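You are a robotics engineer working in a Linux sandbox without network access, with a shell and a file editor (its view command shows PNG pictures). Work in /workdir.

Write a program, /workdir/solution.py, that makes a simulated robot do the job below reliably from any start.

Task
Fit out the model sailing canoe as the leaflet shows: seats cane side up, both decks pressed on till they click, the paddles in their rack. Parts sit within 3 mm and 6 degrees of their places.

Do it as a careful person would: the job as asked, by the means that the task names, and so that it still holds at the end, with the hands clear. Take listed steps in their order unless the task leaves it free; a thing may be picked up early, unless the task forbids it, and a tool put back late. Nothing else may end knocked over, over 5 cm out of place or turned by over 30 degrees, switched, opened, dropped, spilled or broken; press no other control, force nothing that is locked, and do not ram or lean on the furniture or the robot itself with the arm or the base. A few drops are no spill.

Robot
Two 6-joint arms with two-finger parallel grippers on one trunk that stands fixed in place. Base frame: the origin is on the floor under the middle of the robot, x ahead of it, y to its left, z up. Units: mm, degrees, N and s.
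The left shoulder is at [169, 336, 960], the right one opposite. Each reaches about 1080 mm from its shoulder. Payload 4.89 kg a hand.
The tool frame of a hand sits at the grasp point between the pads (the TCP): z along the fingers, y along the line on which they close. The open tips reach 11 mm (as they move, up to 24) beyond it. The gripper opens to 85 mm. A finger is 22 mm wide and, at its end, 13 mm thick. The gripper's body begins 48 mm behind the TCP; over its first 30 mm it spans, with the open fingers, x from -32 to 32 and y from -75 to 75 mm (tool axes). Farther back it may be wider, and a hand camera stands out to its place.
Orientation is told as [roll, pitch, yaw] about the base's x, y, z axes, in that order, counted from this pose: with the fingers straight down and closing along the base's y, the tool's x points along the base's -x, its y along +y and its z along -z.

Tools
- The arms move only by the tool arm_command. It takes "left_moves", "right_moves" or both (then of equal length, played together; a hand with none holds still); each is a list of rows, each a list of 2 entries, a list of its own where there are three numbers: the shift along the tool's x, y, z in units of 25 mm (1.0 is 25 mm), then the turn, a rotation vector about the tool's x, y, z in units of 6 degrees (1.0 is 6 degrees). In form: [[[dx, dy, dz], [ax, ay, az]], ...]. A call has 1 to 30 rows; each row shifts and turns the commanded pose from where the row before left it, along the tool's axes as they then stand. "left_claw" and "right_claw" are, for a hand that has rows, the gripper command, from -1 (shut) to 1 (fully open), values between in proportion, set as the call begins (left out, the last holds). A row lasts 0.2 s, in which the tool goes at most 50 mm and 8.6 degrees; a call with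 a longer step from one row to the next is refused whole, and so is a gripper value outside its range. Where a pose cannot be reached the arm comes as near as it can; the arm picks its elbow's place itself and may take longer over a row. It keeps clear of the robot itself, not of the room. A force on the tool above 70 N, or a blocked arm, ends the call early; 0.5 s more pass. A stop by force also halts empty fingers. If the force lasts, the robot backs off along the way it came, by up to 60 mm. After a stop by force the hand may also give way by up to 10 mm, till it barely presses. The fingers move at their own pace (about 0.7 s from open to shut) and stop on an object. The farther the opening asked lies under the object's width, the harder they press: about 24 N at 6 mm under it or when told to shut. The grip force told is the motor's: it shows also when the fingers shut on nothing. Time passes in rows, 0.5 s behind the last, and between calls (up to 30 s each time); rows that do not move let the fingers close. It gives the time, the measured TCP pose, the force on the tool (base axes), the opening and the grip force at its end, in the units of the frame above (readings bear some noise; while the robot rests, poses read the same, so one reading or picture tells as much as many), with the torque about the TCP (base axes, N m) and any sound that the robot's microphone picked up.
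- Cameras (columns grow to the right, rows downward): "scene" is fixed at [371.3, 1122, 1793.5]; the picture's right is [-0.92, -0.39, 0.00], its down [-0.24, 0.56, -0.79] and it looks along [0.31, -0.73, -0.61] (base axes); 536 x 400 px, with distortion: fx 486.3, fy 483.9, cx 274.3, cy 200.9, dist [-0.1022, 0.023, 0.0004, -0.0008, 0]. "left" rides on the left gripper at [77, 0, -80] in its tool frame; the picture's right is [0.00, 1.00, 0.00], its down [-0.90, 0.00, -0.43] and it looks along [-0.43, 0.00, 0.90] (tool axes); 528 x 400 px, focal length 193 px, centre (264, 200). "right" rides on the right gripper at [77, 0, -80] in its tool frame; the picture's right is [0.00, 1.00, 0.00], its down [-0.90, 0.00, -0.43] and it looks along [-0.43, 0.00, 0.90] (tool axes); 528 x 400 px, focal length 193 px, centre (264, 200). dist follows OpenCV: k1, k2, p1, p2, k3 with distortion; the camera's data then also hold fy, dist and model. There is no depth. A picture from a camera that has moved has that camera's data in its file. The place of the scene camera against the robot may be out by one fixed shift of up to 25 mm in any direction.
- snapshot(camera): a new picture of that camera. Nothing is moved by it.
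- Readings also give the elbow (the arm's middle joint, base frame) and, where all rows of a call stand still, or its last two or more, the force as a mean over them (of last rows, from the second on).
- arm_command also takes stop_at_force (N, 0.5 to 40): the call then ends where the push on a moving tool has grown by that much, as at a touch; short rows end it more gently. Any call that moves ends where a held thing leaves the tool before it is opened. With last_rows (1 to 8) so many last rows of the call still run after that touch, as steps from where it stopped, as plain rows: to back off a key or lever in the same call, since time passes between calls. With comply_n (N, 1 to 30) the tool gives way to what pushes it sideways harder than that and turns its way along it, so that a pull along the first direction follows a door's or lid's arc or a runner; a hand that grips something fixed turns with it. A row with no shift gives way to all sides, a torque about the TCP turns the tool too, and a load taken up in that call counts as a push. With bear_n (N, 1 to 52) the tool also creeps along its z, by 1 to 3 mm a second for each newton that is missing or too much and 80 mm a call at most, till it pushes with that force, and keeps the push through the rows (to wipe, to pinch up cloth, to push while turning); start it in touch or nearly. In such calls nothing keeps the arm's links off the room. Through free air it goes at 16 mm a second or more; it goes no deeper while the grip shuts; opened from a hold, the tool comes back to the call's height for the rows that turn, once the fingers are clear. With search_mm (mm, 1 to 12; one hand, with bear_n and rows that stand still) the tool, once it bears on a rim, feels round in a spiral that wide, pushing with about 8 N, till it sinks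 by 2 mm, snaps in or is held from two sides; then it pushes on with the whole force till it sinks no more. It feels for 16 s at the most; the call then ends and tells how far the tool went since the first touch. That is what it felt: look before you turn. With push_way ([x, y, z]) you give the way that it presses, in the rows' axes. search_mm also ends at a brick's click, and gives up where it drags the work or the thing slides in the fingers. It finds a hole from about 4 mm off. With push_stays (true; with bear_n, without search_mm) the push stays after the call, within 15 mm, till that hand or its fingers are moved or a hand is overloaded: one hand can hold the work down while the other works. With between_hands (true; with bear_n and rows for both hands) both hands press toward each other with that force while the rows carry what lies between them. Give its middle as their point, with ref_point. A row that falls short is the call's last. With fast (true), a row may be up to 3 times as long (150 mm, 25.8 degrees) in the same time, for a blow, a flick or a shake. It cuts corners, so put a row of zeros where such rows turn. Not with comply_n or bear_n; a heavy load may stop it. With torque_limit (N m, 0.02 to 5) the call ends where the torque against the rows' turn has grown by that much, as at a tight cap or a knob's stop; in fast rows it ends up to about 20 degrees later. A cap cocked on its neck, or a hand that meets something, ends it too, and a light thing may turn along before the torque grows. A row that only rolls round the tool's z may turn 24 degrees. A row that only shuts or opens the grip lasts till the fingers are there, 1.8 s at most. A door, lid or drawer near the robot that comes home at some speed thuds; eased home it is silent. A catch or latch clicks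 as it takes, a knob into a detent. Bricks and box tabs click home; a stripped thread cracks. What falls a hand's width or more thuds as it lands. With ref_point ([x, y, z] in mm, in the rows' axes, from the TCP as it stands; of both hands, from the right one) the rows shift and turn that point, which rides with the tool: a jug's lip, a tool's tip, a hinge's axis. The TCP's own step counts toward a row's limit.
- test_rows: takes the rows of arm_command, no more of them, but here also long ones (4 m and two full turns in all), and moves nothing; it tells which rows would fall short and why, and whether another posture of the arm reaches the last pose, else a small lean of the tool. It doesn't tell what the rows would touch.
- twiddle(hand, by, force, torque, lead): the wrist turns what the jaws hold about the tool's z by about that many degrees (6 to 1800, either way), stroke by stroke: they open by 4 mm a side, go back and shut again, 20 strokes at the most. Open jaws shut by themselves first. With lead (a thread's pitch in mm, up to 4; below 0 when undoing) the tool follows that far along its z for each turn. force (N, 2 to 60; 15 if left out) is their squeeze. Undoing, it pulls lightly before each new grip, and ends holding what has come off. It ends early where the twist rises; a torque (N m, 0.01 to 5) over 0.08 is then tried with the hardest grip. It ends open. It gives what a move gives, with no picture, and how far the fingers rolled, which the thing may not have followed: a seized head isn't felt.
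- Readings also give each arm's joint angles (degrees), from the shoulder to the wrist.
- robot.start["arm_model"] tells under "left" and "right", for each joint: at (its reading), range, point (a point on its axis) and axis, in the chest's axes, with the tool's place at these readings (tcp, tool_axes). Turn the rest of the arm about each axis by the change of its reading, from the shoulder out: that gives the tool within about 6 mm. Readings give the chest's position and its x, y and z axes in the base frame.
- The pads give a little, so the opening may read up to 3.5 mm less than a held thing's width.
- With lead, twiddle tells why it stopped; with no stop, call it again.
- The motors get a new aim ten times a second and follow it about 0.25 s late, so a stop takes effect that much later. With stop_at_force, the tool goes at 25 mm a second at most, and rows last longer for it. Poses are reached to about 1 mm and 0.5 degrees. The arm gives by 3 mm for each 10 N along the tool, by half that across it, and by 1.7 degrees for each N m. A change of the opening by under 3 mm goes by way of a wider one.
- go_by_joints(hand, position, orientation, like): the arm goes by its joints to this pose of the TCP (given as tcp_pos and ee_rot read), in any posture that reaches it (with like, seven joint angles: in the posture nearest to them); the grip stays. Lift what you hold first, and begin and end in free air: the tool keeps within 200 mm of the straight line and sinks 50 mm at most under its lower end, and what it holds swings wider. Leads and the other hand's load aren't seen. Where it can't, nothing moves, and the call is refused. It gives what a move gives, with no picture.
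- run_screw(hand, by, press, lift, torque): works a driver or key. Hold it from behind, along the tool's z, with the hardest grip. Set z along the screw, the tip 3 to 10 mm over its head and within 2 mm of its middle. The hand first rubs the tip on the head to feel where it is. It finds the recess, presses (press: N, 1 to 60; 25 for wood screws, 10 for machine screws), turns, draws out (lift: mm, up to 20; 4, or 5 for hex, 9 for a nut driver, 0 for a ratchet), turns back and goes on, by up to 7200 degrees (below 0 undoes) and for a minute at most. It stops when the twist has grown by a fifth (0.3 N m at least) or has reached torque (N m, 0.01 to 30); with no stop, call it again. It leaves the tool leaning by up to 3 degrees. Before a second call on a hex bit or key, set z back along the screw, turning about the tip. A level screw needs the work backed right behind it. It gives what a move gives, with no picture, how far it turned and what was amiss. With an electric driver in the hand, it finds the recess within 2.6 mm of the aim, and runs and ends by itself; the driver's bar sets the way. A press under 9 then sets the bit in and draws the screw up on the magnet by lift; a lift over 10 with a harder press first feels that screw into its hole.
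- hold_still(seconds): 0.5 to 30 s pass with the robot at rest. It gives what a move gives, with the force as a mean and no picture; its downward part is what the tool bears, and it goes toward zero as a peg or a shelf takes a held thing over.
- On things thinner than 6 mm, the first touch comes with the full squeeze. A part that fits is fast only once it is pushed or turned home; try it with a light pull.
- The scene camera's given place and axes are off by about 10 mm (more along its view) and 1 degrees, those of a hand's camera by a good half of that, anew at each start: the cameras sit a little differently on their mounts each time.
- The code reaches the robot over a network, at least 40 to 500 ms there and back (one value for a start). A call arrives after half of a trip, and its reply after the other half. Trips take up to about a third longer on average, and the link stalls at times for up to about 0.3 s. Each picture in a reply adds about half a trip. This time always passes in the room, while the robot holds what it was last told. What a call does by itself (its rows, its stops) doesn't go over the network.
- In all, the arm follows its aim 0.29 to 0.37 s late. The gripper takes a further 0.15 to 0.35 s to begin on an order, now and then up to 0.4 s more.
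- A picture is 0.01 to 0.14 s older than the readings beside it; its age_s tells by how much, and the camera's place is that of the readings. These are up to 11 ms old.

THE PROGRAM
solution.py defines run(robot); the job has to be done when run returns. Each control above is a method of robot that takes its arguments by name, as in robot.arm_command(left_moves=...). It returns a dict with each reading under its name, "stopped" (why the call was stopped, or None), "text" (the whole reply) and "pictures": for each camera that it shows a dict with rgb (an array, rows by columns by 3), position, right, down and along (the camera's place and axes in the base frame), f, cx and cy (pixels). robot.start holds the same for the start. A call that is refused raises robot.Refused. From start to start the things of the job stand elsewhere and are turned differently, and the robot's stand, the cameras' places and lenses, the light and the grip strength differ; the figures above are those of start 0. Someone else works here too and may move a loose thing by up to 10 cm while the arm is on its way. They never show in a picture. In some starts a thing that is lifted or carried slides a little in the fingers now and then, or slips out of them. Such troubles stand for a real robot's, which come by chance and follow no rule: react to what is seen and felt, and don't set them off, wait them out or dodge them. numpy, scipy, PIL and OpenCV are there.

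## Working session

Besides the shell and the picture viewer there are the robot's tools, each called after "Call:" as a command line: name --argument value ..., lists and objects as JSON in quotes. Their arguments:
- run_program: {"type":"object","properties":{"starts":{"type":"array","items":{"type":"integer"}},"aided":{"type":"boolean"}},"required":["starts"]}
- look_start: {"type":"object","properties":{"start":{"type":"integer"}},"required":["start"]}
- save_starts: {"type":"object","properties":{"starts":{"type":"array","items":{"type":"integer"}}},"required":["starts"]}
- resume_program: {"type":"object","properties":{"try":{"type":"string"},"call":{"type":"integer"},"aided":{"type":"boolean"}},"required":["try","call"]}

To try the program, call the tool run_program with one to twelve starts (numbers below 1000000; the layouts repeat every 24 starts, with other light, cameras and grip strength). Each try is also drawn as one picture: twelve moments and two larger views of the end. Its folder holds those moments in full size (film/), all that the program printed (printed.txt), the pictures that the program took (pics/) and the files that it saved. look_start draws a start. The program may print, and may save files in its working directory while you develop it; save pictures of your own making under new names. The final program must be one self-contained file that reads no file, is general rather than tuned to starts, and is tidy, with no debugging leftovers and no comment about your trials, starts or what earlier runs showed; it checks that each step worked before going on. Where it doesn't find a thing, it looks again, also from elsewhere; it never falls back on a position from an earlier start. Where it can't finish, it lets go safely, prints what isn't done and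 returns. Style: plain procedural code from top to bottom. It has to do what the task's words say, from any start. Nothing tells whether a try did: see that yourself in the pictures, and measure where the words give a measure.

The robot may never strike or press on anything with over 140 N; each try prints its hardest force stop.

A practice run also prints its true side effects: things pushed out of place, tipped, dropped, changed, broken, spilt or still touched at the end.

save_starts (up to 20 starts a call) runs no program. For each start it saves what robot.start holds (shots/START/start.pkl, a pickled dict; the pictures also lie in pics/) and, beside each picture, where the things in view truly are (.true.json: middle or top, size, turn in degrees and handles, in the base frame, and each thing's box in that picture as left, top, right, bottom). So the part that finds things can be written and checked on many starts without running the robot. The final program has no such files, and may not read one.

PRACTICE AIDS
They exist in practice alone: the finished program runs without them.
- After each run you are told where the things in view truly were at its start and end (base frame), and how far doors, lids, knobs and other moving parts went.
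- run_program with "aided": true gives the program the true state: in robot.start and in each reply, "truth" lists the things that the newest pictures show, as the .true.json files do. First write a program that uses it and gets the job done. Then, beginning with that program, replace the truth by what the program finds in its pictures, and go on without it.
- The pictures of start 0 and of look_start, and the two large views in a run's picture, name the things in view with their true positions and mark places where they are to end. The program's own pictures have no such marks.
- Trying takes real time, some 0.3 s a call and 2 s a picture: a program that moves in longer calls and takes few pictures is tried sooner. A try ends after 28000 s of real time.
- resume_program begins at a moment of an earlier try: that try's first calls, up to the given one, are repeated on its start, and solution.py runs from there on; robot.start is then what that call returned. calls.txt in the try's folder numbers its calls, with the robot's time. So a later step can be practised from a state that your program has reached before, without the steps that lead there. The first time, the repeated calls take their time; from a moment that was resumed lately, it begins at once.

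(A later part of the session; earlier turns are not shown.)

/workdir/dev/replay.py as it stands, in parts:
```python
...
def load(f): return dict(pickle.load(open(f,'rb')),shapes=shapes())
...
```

View /tmp/a.png

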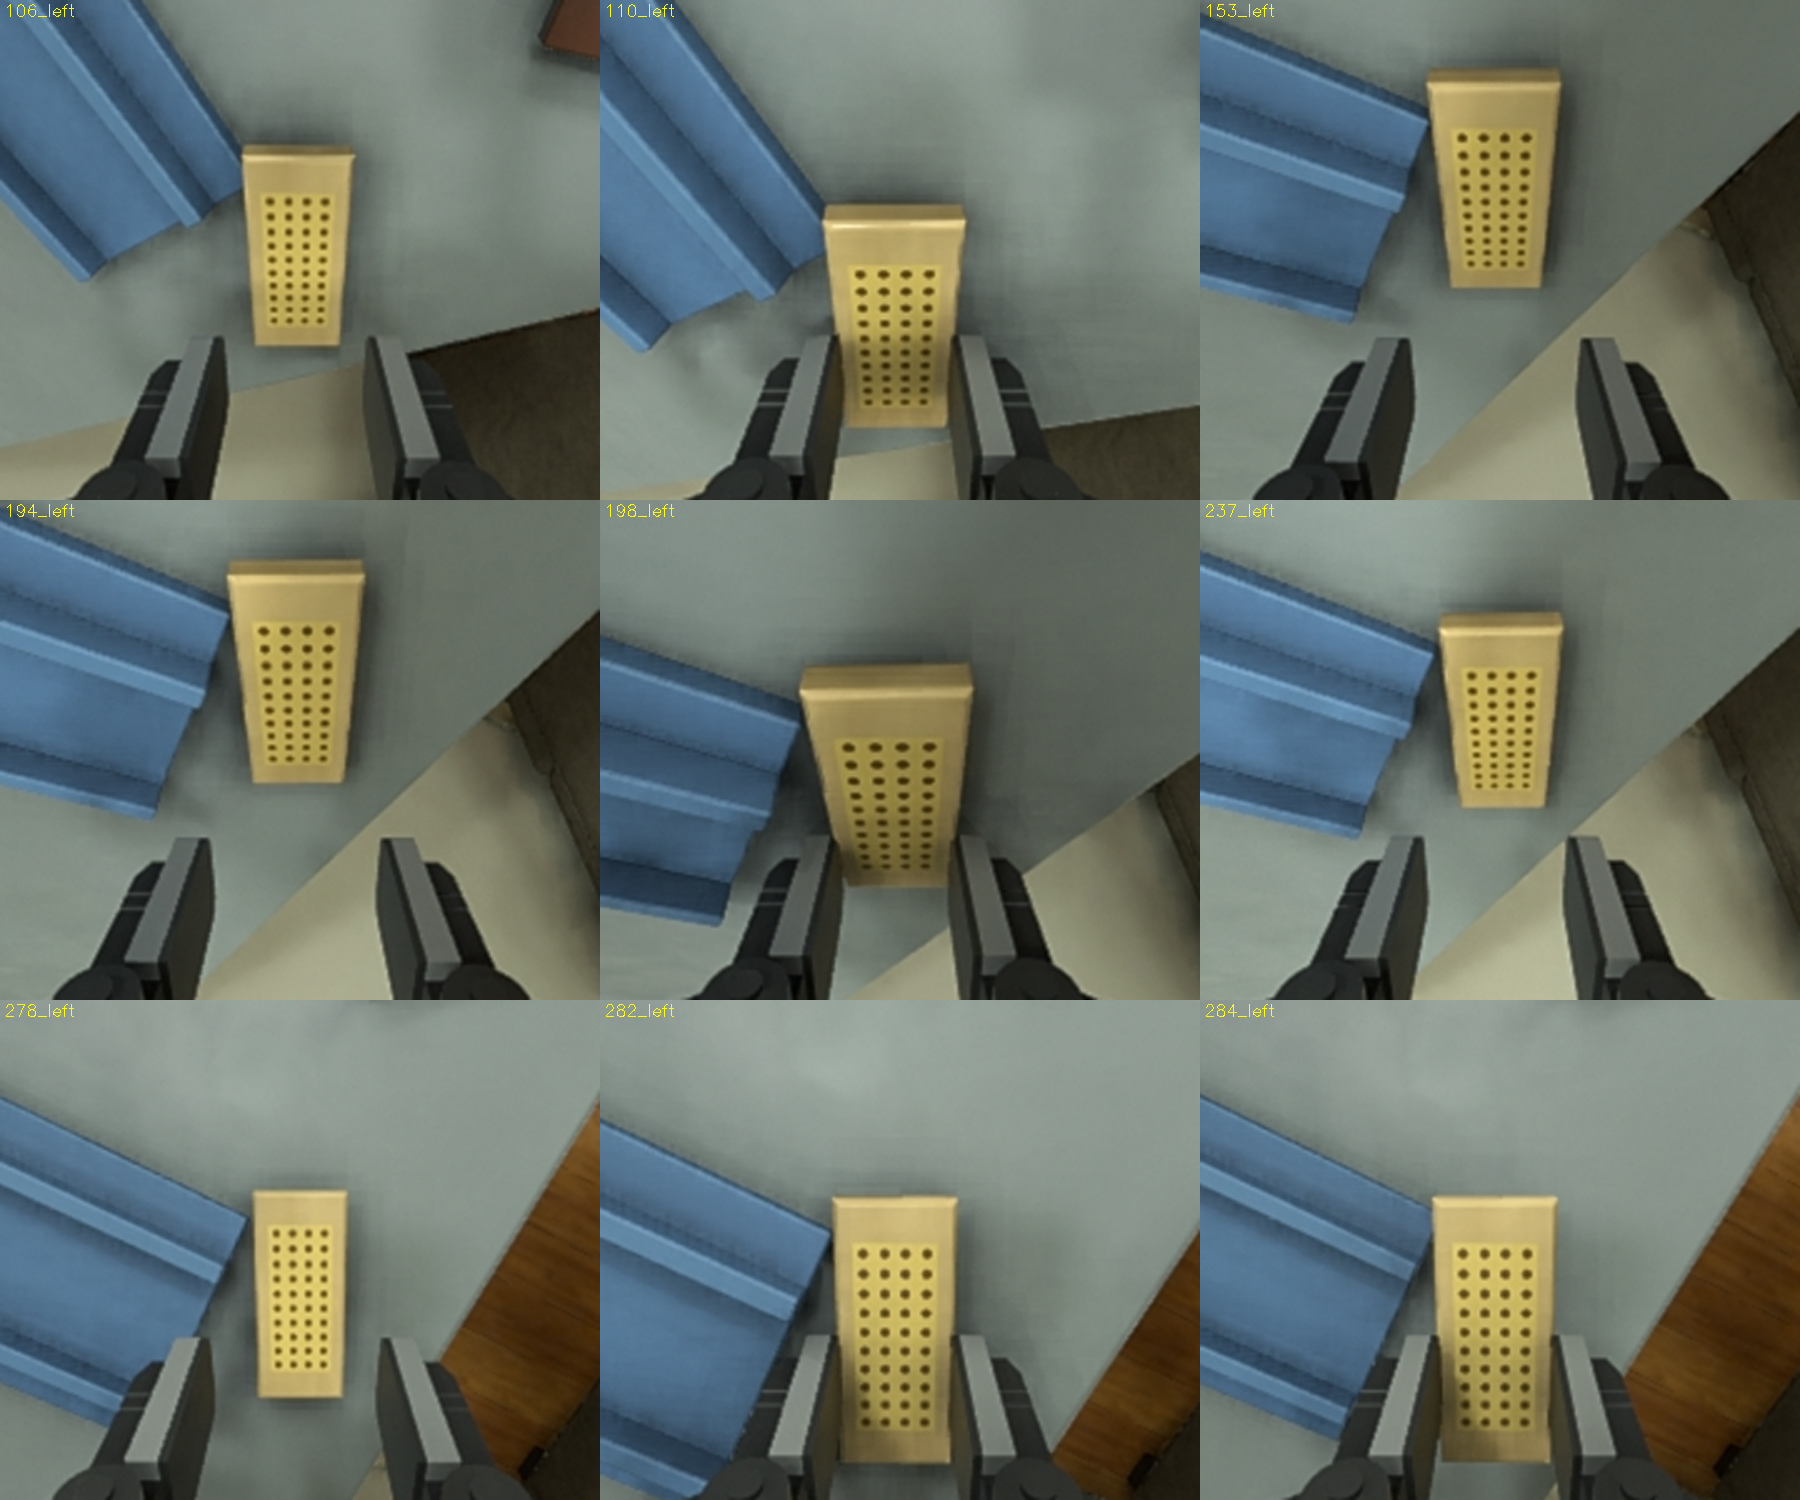

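Call:
run_program --starts '[160,161,162,163,164,165,166,167,168,169,170,171]'

```text
start 160: the program ran to its end; ended at 1183 s after 466 calls; force stops 0; side effects: none; picture: runs/038_start160/film.png
truly, at the start (base frame, mm): short seat middle [788.0, 385.0, 744.0], turned 93.0 degrees; carrying yoke middle [909.0, 173.0, 760.0], turned -89.0 degrees; long seat middle [909.0, 115.0, 760.0], turned -89.0 degrees; mast thwart middle [888.0, 15.0, 744.0], turned 23.0 degrees; floor board middle [932.0, -43.0, 744.0], turned 102.0 degrees; mast middle [944.0, -218.0, 838.0], turned -94.0 degrees; pennant middle [931.0, -420.0, 783.0], turned 86.0 degrees; paddle middle [938.0, -316.0, 811.0], turned -4.0 degrees; paddle middle [935.0, -357.0, 811.0], turned -4.0 degrees; bow deck middle [700.0, -379.0, 752.0], turned -22.0 degrees; stern deck middle [807.0, 295.0, 752.0], turned 75.0 degrees; wooden circle middle [750.0, -690.0, 748.0], turned -90.0 degrees
truly, at the end (base frame, mm): short seat middle [698.0, 72.0, 813.0], turned 90.0 degrees; carrying yoke middle [698.0, -40.0, 813.0], turned -90.0 degrees; long seat middle [698.0, -98.0, 813.0], turned -90.0 degrees; mast thwart middle [698.0, -157.0, 813.0], turned 90.0 degrees; floor board middle [698.0, -40.0, 784.0], turned 90.0 degrees; mast middle [699.0, -104.0, 872.0], turned -90.0 degrees; pennant middle [698.0, 153.0, 860.0], turned -90.0 degrees; paddle middle [781.0, 8.0, 826.0], turned -90.0 degrees; paddle middle [780.0, 72.0, 826.0], turned 90.0 degrees; bow deck middle [698.0, -219.0, 826.0], turned -90.0 degrees; stern deck middle [698.0, 139.0, 826.0], turned -90.0 degrees
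The canoe is fitted out.

start 161: the program ran to its end; ended at 1415 s after 490 calls; force stops 0; side effects: none; picture: runs/038_start161/film.png
truly, at the start (base frame, mm): short seat middle [888.0, 501.0, 744.0], turned 111.0 degrees; carrying yoke middle [895.0, 270.0, 760.0], turned -88.0 degrees; long seat middle [896.0, 212.0, 760.0], turned -88.0 degrees; mast thwart middle [981.0, 326.0, 744.0], turned 169.0 degrees; floor board middle [987.0, -201.0, 744.0], turned 101.0 degrees; mast middle [881.0, -120.0, 838.0], turned -97.0 degrees; pennant middle [855.0, -320.0, 783.0], turned 83.0 degrees; paddle middle [869.0, -217.0, 811.0], turned -7.0 degrees; paddle middle [863.0, -258.0, 811.0], turned -7.0 degrees; bow deck middle [689.0, -267.0, 752.0], turned 108.0 degrees; stern deck middle [763.0, 403.0, 752.0], turned -125.0 degrees; canoe hull middle [722.0, 60.0, 789.0], turned -90.0 degrees; parts rest middle [894.0, 315.0, 748.0], turned -88.0 degrees; parts block middle [868.0, -219.0, 751.0], turned -97.0 degrees; wooden triangle middle [804.0, -475.0, 748.0], turned -42.0 degrees
truly, at the end (base frame, mm): short seat middle [698.0, 172.0, 813.0], turned 90.0 degrees; carrying yoke middle [698.0, 60.0, 813.0], turned -90.0 degrees; long seat middle [698.0, 2.0, 813.0], turned -90.0 degrees; mast thwart middle [698.0, -57.0, 813.0], turned 90.0 degrees; floor board middle [698.0, 60.0, 784.0], turned 90.0 degrees; mast middle [698.0, -4.0, 872.0], turned -90.0 degrees; pennant middle [698.0, 254.0, 860.0], turned -90.0 degrees; paddle middle [781.0, 108.0, 826.0], turned -90.0 degrees; paddle middle [781.0, 172.0, 826.0], turned 90.0 degrees; bow deck middle [698.0, -119.0, 826.0], turned -90.0 degrees; stern deck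 middle [698.0, 239.0, 826.0], turned -89.0 degrees
The canoe is fitted out.

start 162: the program ran to its end; ended at 954 s after 411 calls; force stops 0; side effects: none; picture: runs/038_start162/film.png
truly, at the start (base frame, mm): short seat middle [801.0, 442.0, 744.0], turned -109.0 degrees; carrying yoke middle [904.0, 241.0, 760.0], turned -96.0 degrees; long seat middle [898.0, 184.0, 760.0], turned -96.0 degrees; mast thwart middle [957.0, 378.0, 755.0], turned -39.0 degrees; floor board middle [841.0, 14.0, 744.0], turned 101.0 degrees; mast middle [876.0, -203.0, 838.0], turned -68.0 degrees; pennant middle [952.0, -391.0, 783.0], turned 112.0 degrees; paddle middle [913.0, -294.0, 811.0], turned 22.0 degrees; paddle middle [928.0, -332.0, 811.0], turned 22.0 degrees; bow deck middle [652.0, -382.0, 752.0], turned -139.0 degrees; stern deck middle [931.0, -22.0, 752.0], turned -75.0 degrees; wooden triangle middle [804.0, -525.0, 748.0], turned -42.0 degrees; canoe hull middle [722.0, 10.0, 789.0], turned -90.0 degrees; parts block middle [914.0, -296.0, 751.0], turned -68.0 degrees; wooden circle middle [750.0, -640.0, 748.0], turned -90.0 degrees; wooden square middle [880.0, -630.0, 748.0], turned -66.0 degrees
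truly, at the end (base frame, mm): short seat middle [698.0, 122.0, 813.0], turned -90.0 degrees; carrying yoke middle [698.0, 10.0, 813.0], turned -90.0 degrees; long seat middle [698.0, -48.0, 813.0], turned -90.0 degrees; mast thwart middle [698.0, -108.0, 813.0], turned -90.0 degrees; floor board middle [698.0, 10.0, 784.0], turned 90.0 degrees; mast middle [698.0, -54.0, 872.0], turned -90.0 degrees; pennant middle [698.0, 204.0, 860.0], turned -89.0 degrees; paddle middle [780.0, 58.0, 826.0], turned -90.0 degrees; paddle middle [782.0, 122.0, 826.0], turned 90.0 degrees; bow deck middle [698.0, -169.0, 826.0], turned -89.0 degrees; stern deck middle [698.0, 189.0, 826.0], turned -90.0 degrees
The canoe is fitted out.

start 163: the program ran to its end; ended at 1064 s after 484 calls; force stops 0; side effects: none; picture: runs/038_start163/film.png
truly, at the start (base frame, mm): short seat middle [824.0, 308.0, 757.0], turned -133.0 degrees; carrying yoke middle [873.0, 182.0, 760.0], turned -83.0 degrees; long seat middle [879.0, 125.0, 760.0], turned -83.0 degrees; mast thwart middle [854.0, 65.0, 744.0], turned -119.0 degrees; floor board middle [930.0, -125.0, 744.0], turned -20.0 degrees; mast middle [858.0, -267.0, 838.0], turned -78.0 degrees; pennant middle [899.0, -465.0, 783.0], turned 102.0 degrees; paddle middle [878.0, -363.0, 811.0], turned 11.0 degrees; paddle middle [886.0, -403.0, 811.0], turned 11.0 degrees; bow deck middle [660.0, -345.0, 752.0], turned -21.0 degrees; stern deck middle [987.0, 366.0, 752.0], turned -144.0 degrees; canoe hull middle [722.0, -40.0, 789.0], turned -90.0 degrees; parts rest middle [867.0, 227.0, 748.0], turned -83.0 degrees
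truly, at the end (base frame, mm): short seat middle [698.0, 72.0, 813.0], turned -90.0 degrees; carrying yoke middle [698.0, -40.0, 813.0], turned -90.0 degrees; long seat middle [698.0, -98.0, 813.0], turned -90.0 degrees; mast thwart middle [698.0, -158.0, 813.0], turned -90.0 degrees; floor board middle [698.0, -40.0, 784.0], turned -90.0 degrees; mast middle [698.0, -104.0, 872.0], turned -90.0 degrees; pennant middle [698.0, 154.0, 860.0], turned -91.0 degrees; paddle middle [778.0, 8.0, 826.0], turned -90.0 degrees; paddle middle [780.0, 72.0, 826.0], turned 90.0 degrees; bow deck middle [698.0, -219.0, 826.0], turned -90.0 degrees; stern deck middle [698.0, 139.0, 826.0], turned -90.0 degrees
The canoe is fitted out.

start 164: the program ran to its end; ended at 1055 s after 439 calls; force stops 0; side effects: none; picture: runs/038_start164/film.png
truly, at the start (base frame, mm): short seat middle [853.0, 92.0, 744.0], turned 143.0 degrees; carrying yoke middle [904.0, 218.0, 760.0], turned -88.0 degrees; long seat middle [906.0, 160.0, 760.0], turned -88.0 degrees; mast thwart middle [965.0, 54.0, 744.0], turned -10.0 degrees; floor board middle [895.0, -103.0, 744.0], turned 165.0 degrees; mast middle [882.0, -275.0, 838.0], turned -81.0 degrees; pennant middle [912.0, -475.0, 783.0], turned 99.0 degrees; paddle middle [897.0, -372.0, 811.0], turned 8.0 degrees; paddle middle [903.0, -412.0, 811.0], turned 8.0 degrees; bow deck middle [769.0, -342.0, 752.0], turned -128.0 degrees; stern deck middle [1031.0, 365.0, 752.0], turned -84.0 degrees; canoe hull middle [722.0, -40.0, 789.0], turned -90.0 degrees; parts rest middle [903.0, 263.0, 748.0], turned -88.0 degrees; parts block middle [897.0, -374.0, 751.0], turned -82.0 degrees
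truly, at the end (base frame, mm): short seat middle [698.0, 72.0, 813.0], turned 90.0 degrees; carrying yoke middle [698.0, -40.0, 813.0], turned -90.0 degrees; long seat middle [698.0, -98.0, 813.0], turned -90.0 degrees; mast thwart middle [698.0, -157.0, 813.0], turned -90.0 degrees; floor board middle [698.0, -39.0, 784.0], turned -90.0 degrees; mast middle [699.0, -104.0, 872.0], turned -90.0 degrees; pennant middle [698.0, 154.0, 860.0], turned -90.0 degrees; paddle middle [779.0, 8.0, 826.0], turned -90.0 degrees; paddle middle [781.0, 72.0, 826.0], turned 90.0 degrees; bow deck middle [698.0, -219.0, 826.0], turned -90.0 degrees; stern deck middle [698.0, 139.0, 826.0], turned -90.0 degrees
The canoe is fitted out.

start 165: the program ran to its end; ended at 1039 s after 446 calls; force stops 0; side effects: none; picture: runs/038_start165/film.png
truly, at the start (base frame, mm): short seat middle [679.0, 325.0, 744.0], turned -108.0 degrees; carrying yoke middle [899.0, 253.0, 760.0], turned -104.0 degrees; long seat middle [885.0, 197.0, 760.0], turned -104.0 degrees; mast thwart middle [906.0, -6.0, 744.0], turned -78.0 degrees; floor board middle [951.0, -189.0, 744.0], turned -68.0 degrees; mast middle [858.0, -213.0, 838.0], turned -95.0 degrees; pennant middle [842.0, -415.0, 783.0], turned 85.0 degrees; paddle middle [850.0, -311.0, 811.0], turned -5.0 degrees; paddle middle [847.0, -352.0, 811.0], turned -5.0 degrees; bow deck middle [701.0, -377.0, 752.0], turned -76.0 degrees; stern deck middle [932.0, 76.0, 752.0], turned -92.0 degrees; canoe hull middle [722.0, 10.0, 789.0], turned -90.0 degrees; parts block middle [850.0, -313.0, 751.0], turned -95.0 degrees; parts rest middle [909.0, 297.0, 748.0], turned -104.0 degrees
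truly, at the end (base frame, mm): short seat middle [698.0, 122.0, 813.0], turned -90.0 degrees; carrying yoke middle [697.0, 10.0, 813.0], turned -90.0 degrees; long seat middle [698.0, -48.0, 813.0], turned -90.0 degrees; mast thwart middle [698.0, -107.0, 813.0], turned -90.0 degrees; floor board middle [698.0, 10.0, 784.0], turned -90.0 degrees; mast middle [698.0, -54.0, 872.0], turned -90.0 degrees; pennant middle [698.0, 204.0, 860.0], turned -91.0 degrees; paddle middle [780.0, 58.0, 826.0], turned -89.0 degrees; paddle middle [781.0, 122.0, 826.0], turned 90.0 degrees; bow deck middle [698.0, -169.0, 826.0], turned -93.0 degrees; stern deck middle [698.0, 189.0, 826.0], turned -90.0 degrees
The canoe is fitted out.

start 166: the program ran to its end; ended at 975 s after 414 calls; force stops 0; side effects: none; picture: runs/038_start166/film.png
truly, at the start (base frame, mm): short seat middle [835.0, 456.0, 744.0], turned 71.0 degrees; carrying yoke middle [880.0, 230.0, 760.0], turned -90.0 degrees; long seat middle [881.0, 172.0, 760.0], turned -90.0 degrees; mast thwart middle [905.0, 441.0, 747.0], turned -153.0 degrees; floor board middle [932.0, 42.0, 744.0], turned 111.0 degrees; mast middle [919.0, -199.0, 838.0], turned -108.0 degrees; pennant middle [856.0, -390.0, 783.0], turned 72.0 degrees; paddle middle [889.0, -292.0, 811.0], turned -18.0 degrees; paddle middle [876.0, -331.0, 811.0], turned -18.0 degrees; bow deck middle [668.0, -348.0, 752.0], turned -138.0 degrees; stern deck middle [710.0, 424.0, 752.0], turned 45.0 degrees; parts rest middle [880.0, 275.0, 748.0], turned -90.0 degrees; canoe hull middle [722.0, 10.0, 789.0], turned -90.0 degrees
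truly, at the end (base frame, mm): short seat middle [698.0, 122.0, 813.0], turned 90.0 degrees; carrying yoke middle [698.0, 10.0, 813.0], turned -90.0 degrees; long seat middle [698.0, -48.0, 813.0], turned -90.0 degrees; mast thwart middle [698.0, -108.0, 813.0], turned 90.0 degrees; floor board middle [698.0, 10.0, 784.0], turned 90.0 degrees; mast middle [698.0, -54.0, 872.0], turned -90.0 degrees; pennant middle [698.0, 203.0, 860.0], turned -89.0 degrees; paddle middle [778.0, 58.0, 826.0], turned -90.0 degrees; paddle middle [782.0, 122.0, 826.0], turned 90.0 degrees; bow deck middle [698.0, -169.0, 826.0], turned -90.0 degrees; stern deck middle [698.0, 189.0, 826.0], turned -91.0 degrees
The canoe is fitted out.

start 167: the program ran to its end; ended at 1067 s after 413 calls; force stops 0; side effects: none; picture: runs/038_start167/film.png
truly, at the start (base frame, mm): short seat middle [901.0, 404.0, 744.0], turned -73.0 degrees; carrying yoke middle [918.0, 190.0, 760.0], turned -96.0 degrees; long seat middle [911.0, 132.0, 760.0], turned -96.0 degrees; mast thwart middle [888.0, 23.0, 744.0], turned 167.0 degrees; floor board middle [971.0, -88.0, 744.0], turned -71.0 degrees; mast middle [973.0, -252.0, 838.0], turned -116.0 degrees; pennant middle [883.0, -433.0, 783.0], turned 64.0 degrees; paddle middle [930.0, -339.0, 811.0], turned -26.0 degrees; paddle middle [911.0, -376.0, 811.0], turned -26.0 degrees; bow deck middle [695.0, -411.0, 752.0], turned 173.0 degrees; stern deck middle [747.0, 322.0, 752.0], turned -5.0 degrees; parts rest middle [923.0, 235.0, 748.0], turned -96.0 degrees; canoe hull middle [722.0, -40.0, 789.0], turned -90.0 degrees; wooden triangle middle [804.0, -575.0, 748.0], turned -42.0 degrees; parts block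 middle [929.0, -341.0, 751.0], turned -116.0 degrees
truly, at the end (base frame, mm): short seat middle [697.0, 72.0, 813.0], turned -90.0 degrees; carrying yoke middle [697.0, -40.0, 813.0], turned -90.0 degrees; long seat middle [697.0, -98.0, 813.0], turned -90.0 degrees; mast thwart middle [698.0, -158.0, 813.0], turned 90.0 degrees; floor board middle [698.0, -40.0, 784.0], turned -90.0 degrees; mast middle [697.0, -104.0, 872.0], turned -90.0 degrees; pennant middle [698.0, 153.0, 860.0], turned -90.0 degrees; paddle middle [781.0, 8.0, 826.0], turned -90.0 degrees; paddle middle [781.0, 72.0, 826.0], turned 90.0 degrees; bow deck middle [698.0, -219.0, 826.0], turned -90.0 degrees; stern deck middle [698.0, 139.0, 826.0], turned -90.0 degrees
The canoe is fitted out.

start 168: the program ran to its end; ended at 1072 s after 440 calls; force stops 0; side effects: none; picture: runs/038_start168/film.png
truly, at the start (base frame, mm): short seat middle [967.0, 407.0, 748.0], turned -2.0 degrees; carrying yoke middle [918.0, 244.0, 760.0], turned -91.0 degrees; long seat middle [916.0, 186.0, 760.0], turned -91.0 degrees; mast thwart middle [828.0, 408.0, 744.0], turned 172.0 degrees; floor board middle [937.0, -67.0, 744.0], turned -46.0 degrees; mast middle [904.0, -250.0, 838.0], turned -73.0 degrees; pennant middle [962.0, -443.0, 783.0], turned 107.0 degrees; paddle middle [932.0, -344.0, 811.0], turned 17.0 degrees; paddle middle [944.0, -383.0, 811.0], turned 17.0 degrees; bow deck middle [749.0, -311.0, 752.0], turned -83.0 degrees; stern deck middle [737.0, 325.0, 752.0], turned -76.0 degrees; canoe hull middle [772.0, 10.0, 789.0], turned -90.0 degrees; parts block middle [933.0, -346.0, 751.0], turned -73.0 degrees; wooden triangle middle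 [854.0, -525.0, 748.0], turned -42.0 degrees; parts rest middle [919.0, 289.0, 748.0], turned -91.0 degrees
truly, at the end (base frame, mm): short seat middle [748.0, 122.0, 813.0], turned -90.0 degrees; carrying yoke middle [748.0, 10.0, 813.0], turned -90.0 degrees; long seat middle [748.0, -48.0, 813.0], turned -90.0 degrees; mast thwart middle [748.0, -108.0, 813.0], turned 90.0 degrees; floor board middle [748.0, 10.0, 784.0], turned -90.0 degrees; mast middle [748.0, -54.0, 872.0], turned -90.0 degrees; pennant middle [747.0, 204.0, 860.0], turned -89.0 degrees; paddle middle [830.0, 58.0, 826.0], turned 90.0 degrees; paddle middle [829.0, 122.0, 826.0], turned 90.0 degrees; bow deck middle [748.0, -169.0, 826.0], turned -90.0 degrees; stern deck middle [748.0, 189.0, 826.0], turned -90.0 degrees
The canoe is fitted out.

start 169: the program ran to its end; ended at 1046 s after 423 calls; force stops 0; side effects: none; picture: runs/038_start169/film.png
truly, at the start (base frame, mm): short seat middle [938.0, 329.0, 744.0], turned 96.0 degrees; carrying yoke middle [894.0, 126.0, 760.0], turned -92.0 degrees; long seat middle [892.0, 68.0, 760.0], turned -92.0 degrees; mast thwart middle [800.0, 277.0, 744.0], turned -178.0 degrees; floor board middle [897.0, -63.0, 744.0], turned -41.0 degrees; mast middle [916.0, -216.0, 838.0], turned -86.0 degrees; pennant middle [931.0, -417.0, 783.0], turned 94.0 degrees; paddle middle [923.0, -313.0, 811.0], turned 4.0 degrees; paddle middle [926.0, -354.0, 811.0], turned 4.0 degrees; bow deck middle [764.0, -407.0, 752.0], turned -180.0 degrees; stern deck middle [699.0, 197.0, 752.0], turned 79.0 degrees; parts rest middle [895.0, 171.0, 748.0], turned -92.0 degrees; parts block middle [923.0, -315.0, 751.0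], turned -86.0 degrees; canoe hull middle [722.0, -90.0, 789.0], turned -90.0 degrees; wooden triangle middle [804.0, -625.0, 748.0], turned -42.0 degrees
truly, at the end (base frame, mm): short seat middle [698.0, 22.0, 813.0], turned 90.0 degrees; carrying yoke middle [698.0, -90.0, 813.0], turned -90.0 degrees; long seat middle [698.0, -148.0, 813.0], turned -91.0 degrees; mast thwart middle [698.0, -208.0, 813.0], turned 90.0 degrees; floor board middle [699.0, -90.0, 784.0], turned 90.0 degrees; mast middle [695.0, -154.0, 872.0], turned -86.0 degrees; pennant middle [698.0, 103.0, 860.0], turned -92.0 degrees; paddle middle [780.0, -42.0, 826.0], turned -89.0 degrees; paddle middle [782.0, 22.0, 826.0], turned 90.0 degrees; bow deck middle [698.0, -269.0, 826.0], turned -89.0 degrees; stern deck middle [698.0, 89.0, 826.0], turned -90.0 degrees
The canoe is fitted out.

start 170: the program ran to its end; ended at 1148 s after 464 calls; force stops 0; side effects: none; picture: runs/038_start170/film.png
truly, at the start (base frame, mm): short seat middle [919.0, 274.0, 744.0], turned 40.0 degrees; carrying yoke middle [873.0, 60.0, 760.0], turned -84.0 degrees; long seat middle [878.0, 2.0, 760.0], turned -84.0 degrees; mast thwart middle [882.0, -117.0, 753.0], turned -26.0 degrees; floor board middle [918.0, -148.0, 744.0], turned -56.0 degrees; mast middle [848.0, -311.0, 838.0], turned -88.0 degrees; pennant middle [857.0, -513.0, 783.0], turned 92.0 degrees; paddle middle [853.0, -409.0, 811.0], turned 2.0 degrees; paddle middle [854.0, -450.0, 811.0], turned 2.0 degrees; bow deck middle [1045.0, -546.0, 752.0], turned 37.0 degrees; stern deck middle [737.0, 183.0, 752.0], turned 43.0 degrees; parts rest middle [868.0, 105.0, 748.0], turned -84.0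 degrees; parts block middle [853.0, -411.0, 751.0], turned -88.0 degrees; canoe hull middle [722.0, -140.0, 789.0], turned -90.0 degrees; wooden triangle middle [804.0, -675.0, 748.0], turned -42.0 degrees
truly, at the end (base frame, mm): short seat middle [698.0, -28.0, 813.0], turned 90.0 degrees; carrying yoke middle [698.0, -140.0, 813.0], turned -90.0 degrees; long seat middle [698.0, -198.0, 813.0], turned -90.0 degrees; mast thwart middle [698.0, -258.0, 813.0], turned -90.0 degrees; floor board middle [698.0, -140.0, 784.0], turned 90.0 degrees; mast middle [698.0, -204.0, 872.0], turned -90.0 degrees; pennant middle [698.0, 54.0, 860.0], turned -90.0 degrees; paddle middle [781.0, -92.0, 826.0], turned -90.0 degrees; paddle middle [780.0, -28.0, 826.0], turned 90.0 degrees; bow deck middle [698.0, -319.0, 826.0], turned -89.0 degrees; stern deck middle [698.0, 39.0, 826.0], turned -90.0 degrees
The canoe is fitted out.

start 171: the program ran to its end; ended at 1126 s after 441 calls; force stops 0; side effects: none; picture: runs/038_start171/film.png
truly, at the start (base frame, mm): short seat middle [867.0, 20.0, 753.0], turned -47.0 degrees; carrying yoke middle [909.0, 236.0, 760.0], turned -92.0 degrees; long seat middle [907.0, 178.0, 760.0], turned -92.0 degrees; mast thwart middle [792.0, 255.0, 744.0], turned 55.0 degrees; floor board middle [894.0, -20.0, 744.0], turned -58.0 degrees; mast middle [891.0, -247.0, 838.0], turned -85.0 degrees; pennant middle [908.0, -448.0, 783.0], turned 95.0 degrees; paddle middle [899.0, -344.0, 811.0], turned 5.0 degrees; paddle middle [903.0, -385.0, 811.0], turned 5.0 degrees; bow deck middle [773.0, -355.0, 752.0], turned 130.0 degrees; stern deck middle [736.0, 364.0, 752.0], turned 11.0 degrees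; parts rest middle [910.0, 281.0, 748.0], turned -92.0 degrees; canoe hull middle [722.0, -40.0, 789.0], turned -90.0 degrees; parts block middle [900.0, -347.0, 751.0], turned -85.0 degrees; wooden triangle middle [804.0, -575.0, 748.0], turned -42.0 degrees
truly, at the end (base frame, mm): short seat middle [698.0, 72.0, 813.0], turned -90.0 degrees; carrying yoke middle [698.0, -40.0, 813.0], turned -90.0 degrees; long seat middle [698.0, -98.0, 813.0], turned -90.0 degrees; mast thwart middle [698.0, -157.0, 813.0], turned 90.0 degrees; floor board middle [698.0, -40.0, 784.0], turned -90.0 degrees; mast middle [698.0, -104.0, 872.0], turned -89.0 degrees; pennant middle [697.0, 154.0, 860.0], turned -88.0 degrees; paddle middle [782.0, 9.0, 826.0], turned -90.0 degrees; paddle middle [780.0, 72.0, 826.0], turned 90.0 degrees; bow deck middle [698.0, -219.0, 826.0], turned -89.0 degrees; stern deck middle [698.0, 139.0, 826.0], turned -90.0 degrees
The canoe is fitted out.
```

```bash
cd /workdir; cmp solution.py runs/038_start160/solution.py && echo same; python3 - <<'E'
import glob,cv2,numpy as np,os,json
ims=[]
for s in range(160,172):
    fs=sorted(glob.glob('runs/038_start%d/pics/*.png'%s))
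    for f in fs[-2:]:
        im=cv2.imread(f)
        cv2.putText(im,str(s),(4,16),0,0.6,(0,255,255),2);ims.append(im)
for k in range(2):
    sub=ims[12*k:12*k+12]
    cv2.imwrite('/tmp/e%d.png'%k,np.vstack([np.hstack(sub[i:i+4]) for i in range(0,12,4)]))
# count surveys
c,s_=np.cos(np.radians(25.5)),np.sin(np.radians(25.5))
for run,starts in ((37,range(148,160)),(38,range(160,172))):
  for s in starts:
    fs=[f for f in sorted(glob.glob('runs/%03d_start%d/pics/*.json'%(run,s))) if '/000_' not in f]
    ids=[]
    for f in fs:
        j=json.load(open(f));R=np.c_[j['right'],j['down'],j['along']]
        z=c*R[:,2]-s_*R[:,1];x=-s_*R[:,2]-c*R[:,1]
        p=np.array(j['position'])-77*x+80*z
        if np.linalg.norm(p-(880,420,1030))<12: ids.append(os.path.basename(f)[:3])
    print(run,s,len(fs),'surveys at',ids)
E
```

```text
same
37 148 136 surveys at ['005']
37 149 137 surveys at ['006']
37 150 139 surveys at ['006']
37 151 135 surveys at ['005']
37 152 161 surveys at ['007', '342']
37 153 141 surveys at ['006']
37 154 142 surveys at ['007']
37 155 151 surveys at ['006', '069']
37 156 133 surveys at ['006']
37 157 195 surveys at ['006', '117', '160', '204', '245']
37 158 153 surveys at ['006', '062']
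37 159 162 surveys at ['006']
38 160 151 surveys at ['006', '066']
38 161 153 surveys at ['007']
38 162 135 surveys at ['007']
38 163 154 surveys at ['006', '068']
38 164 141 surveys at ['007']
38 165 137 surveys at ['006']
38 166 135 surveys at ['006']
38 167 135 surveys at ['006']
38 168 143 surveys at ['006']
38 169 133 surveys at ['007']
38 170 146 surveys at ['007']
38 171 144 surveys at ['007']
```

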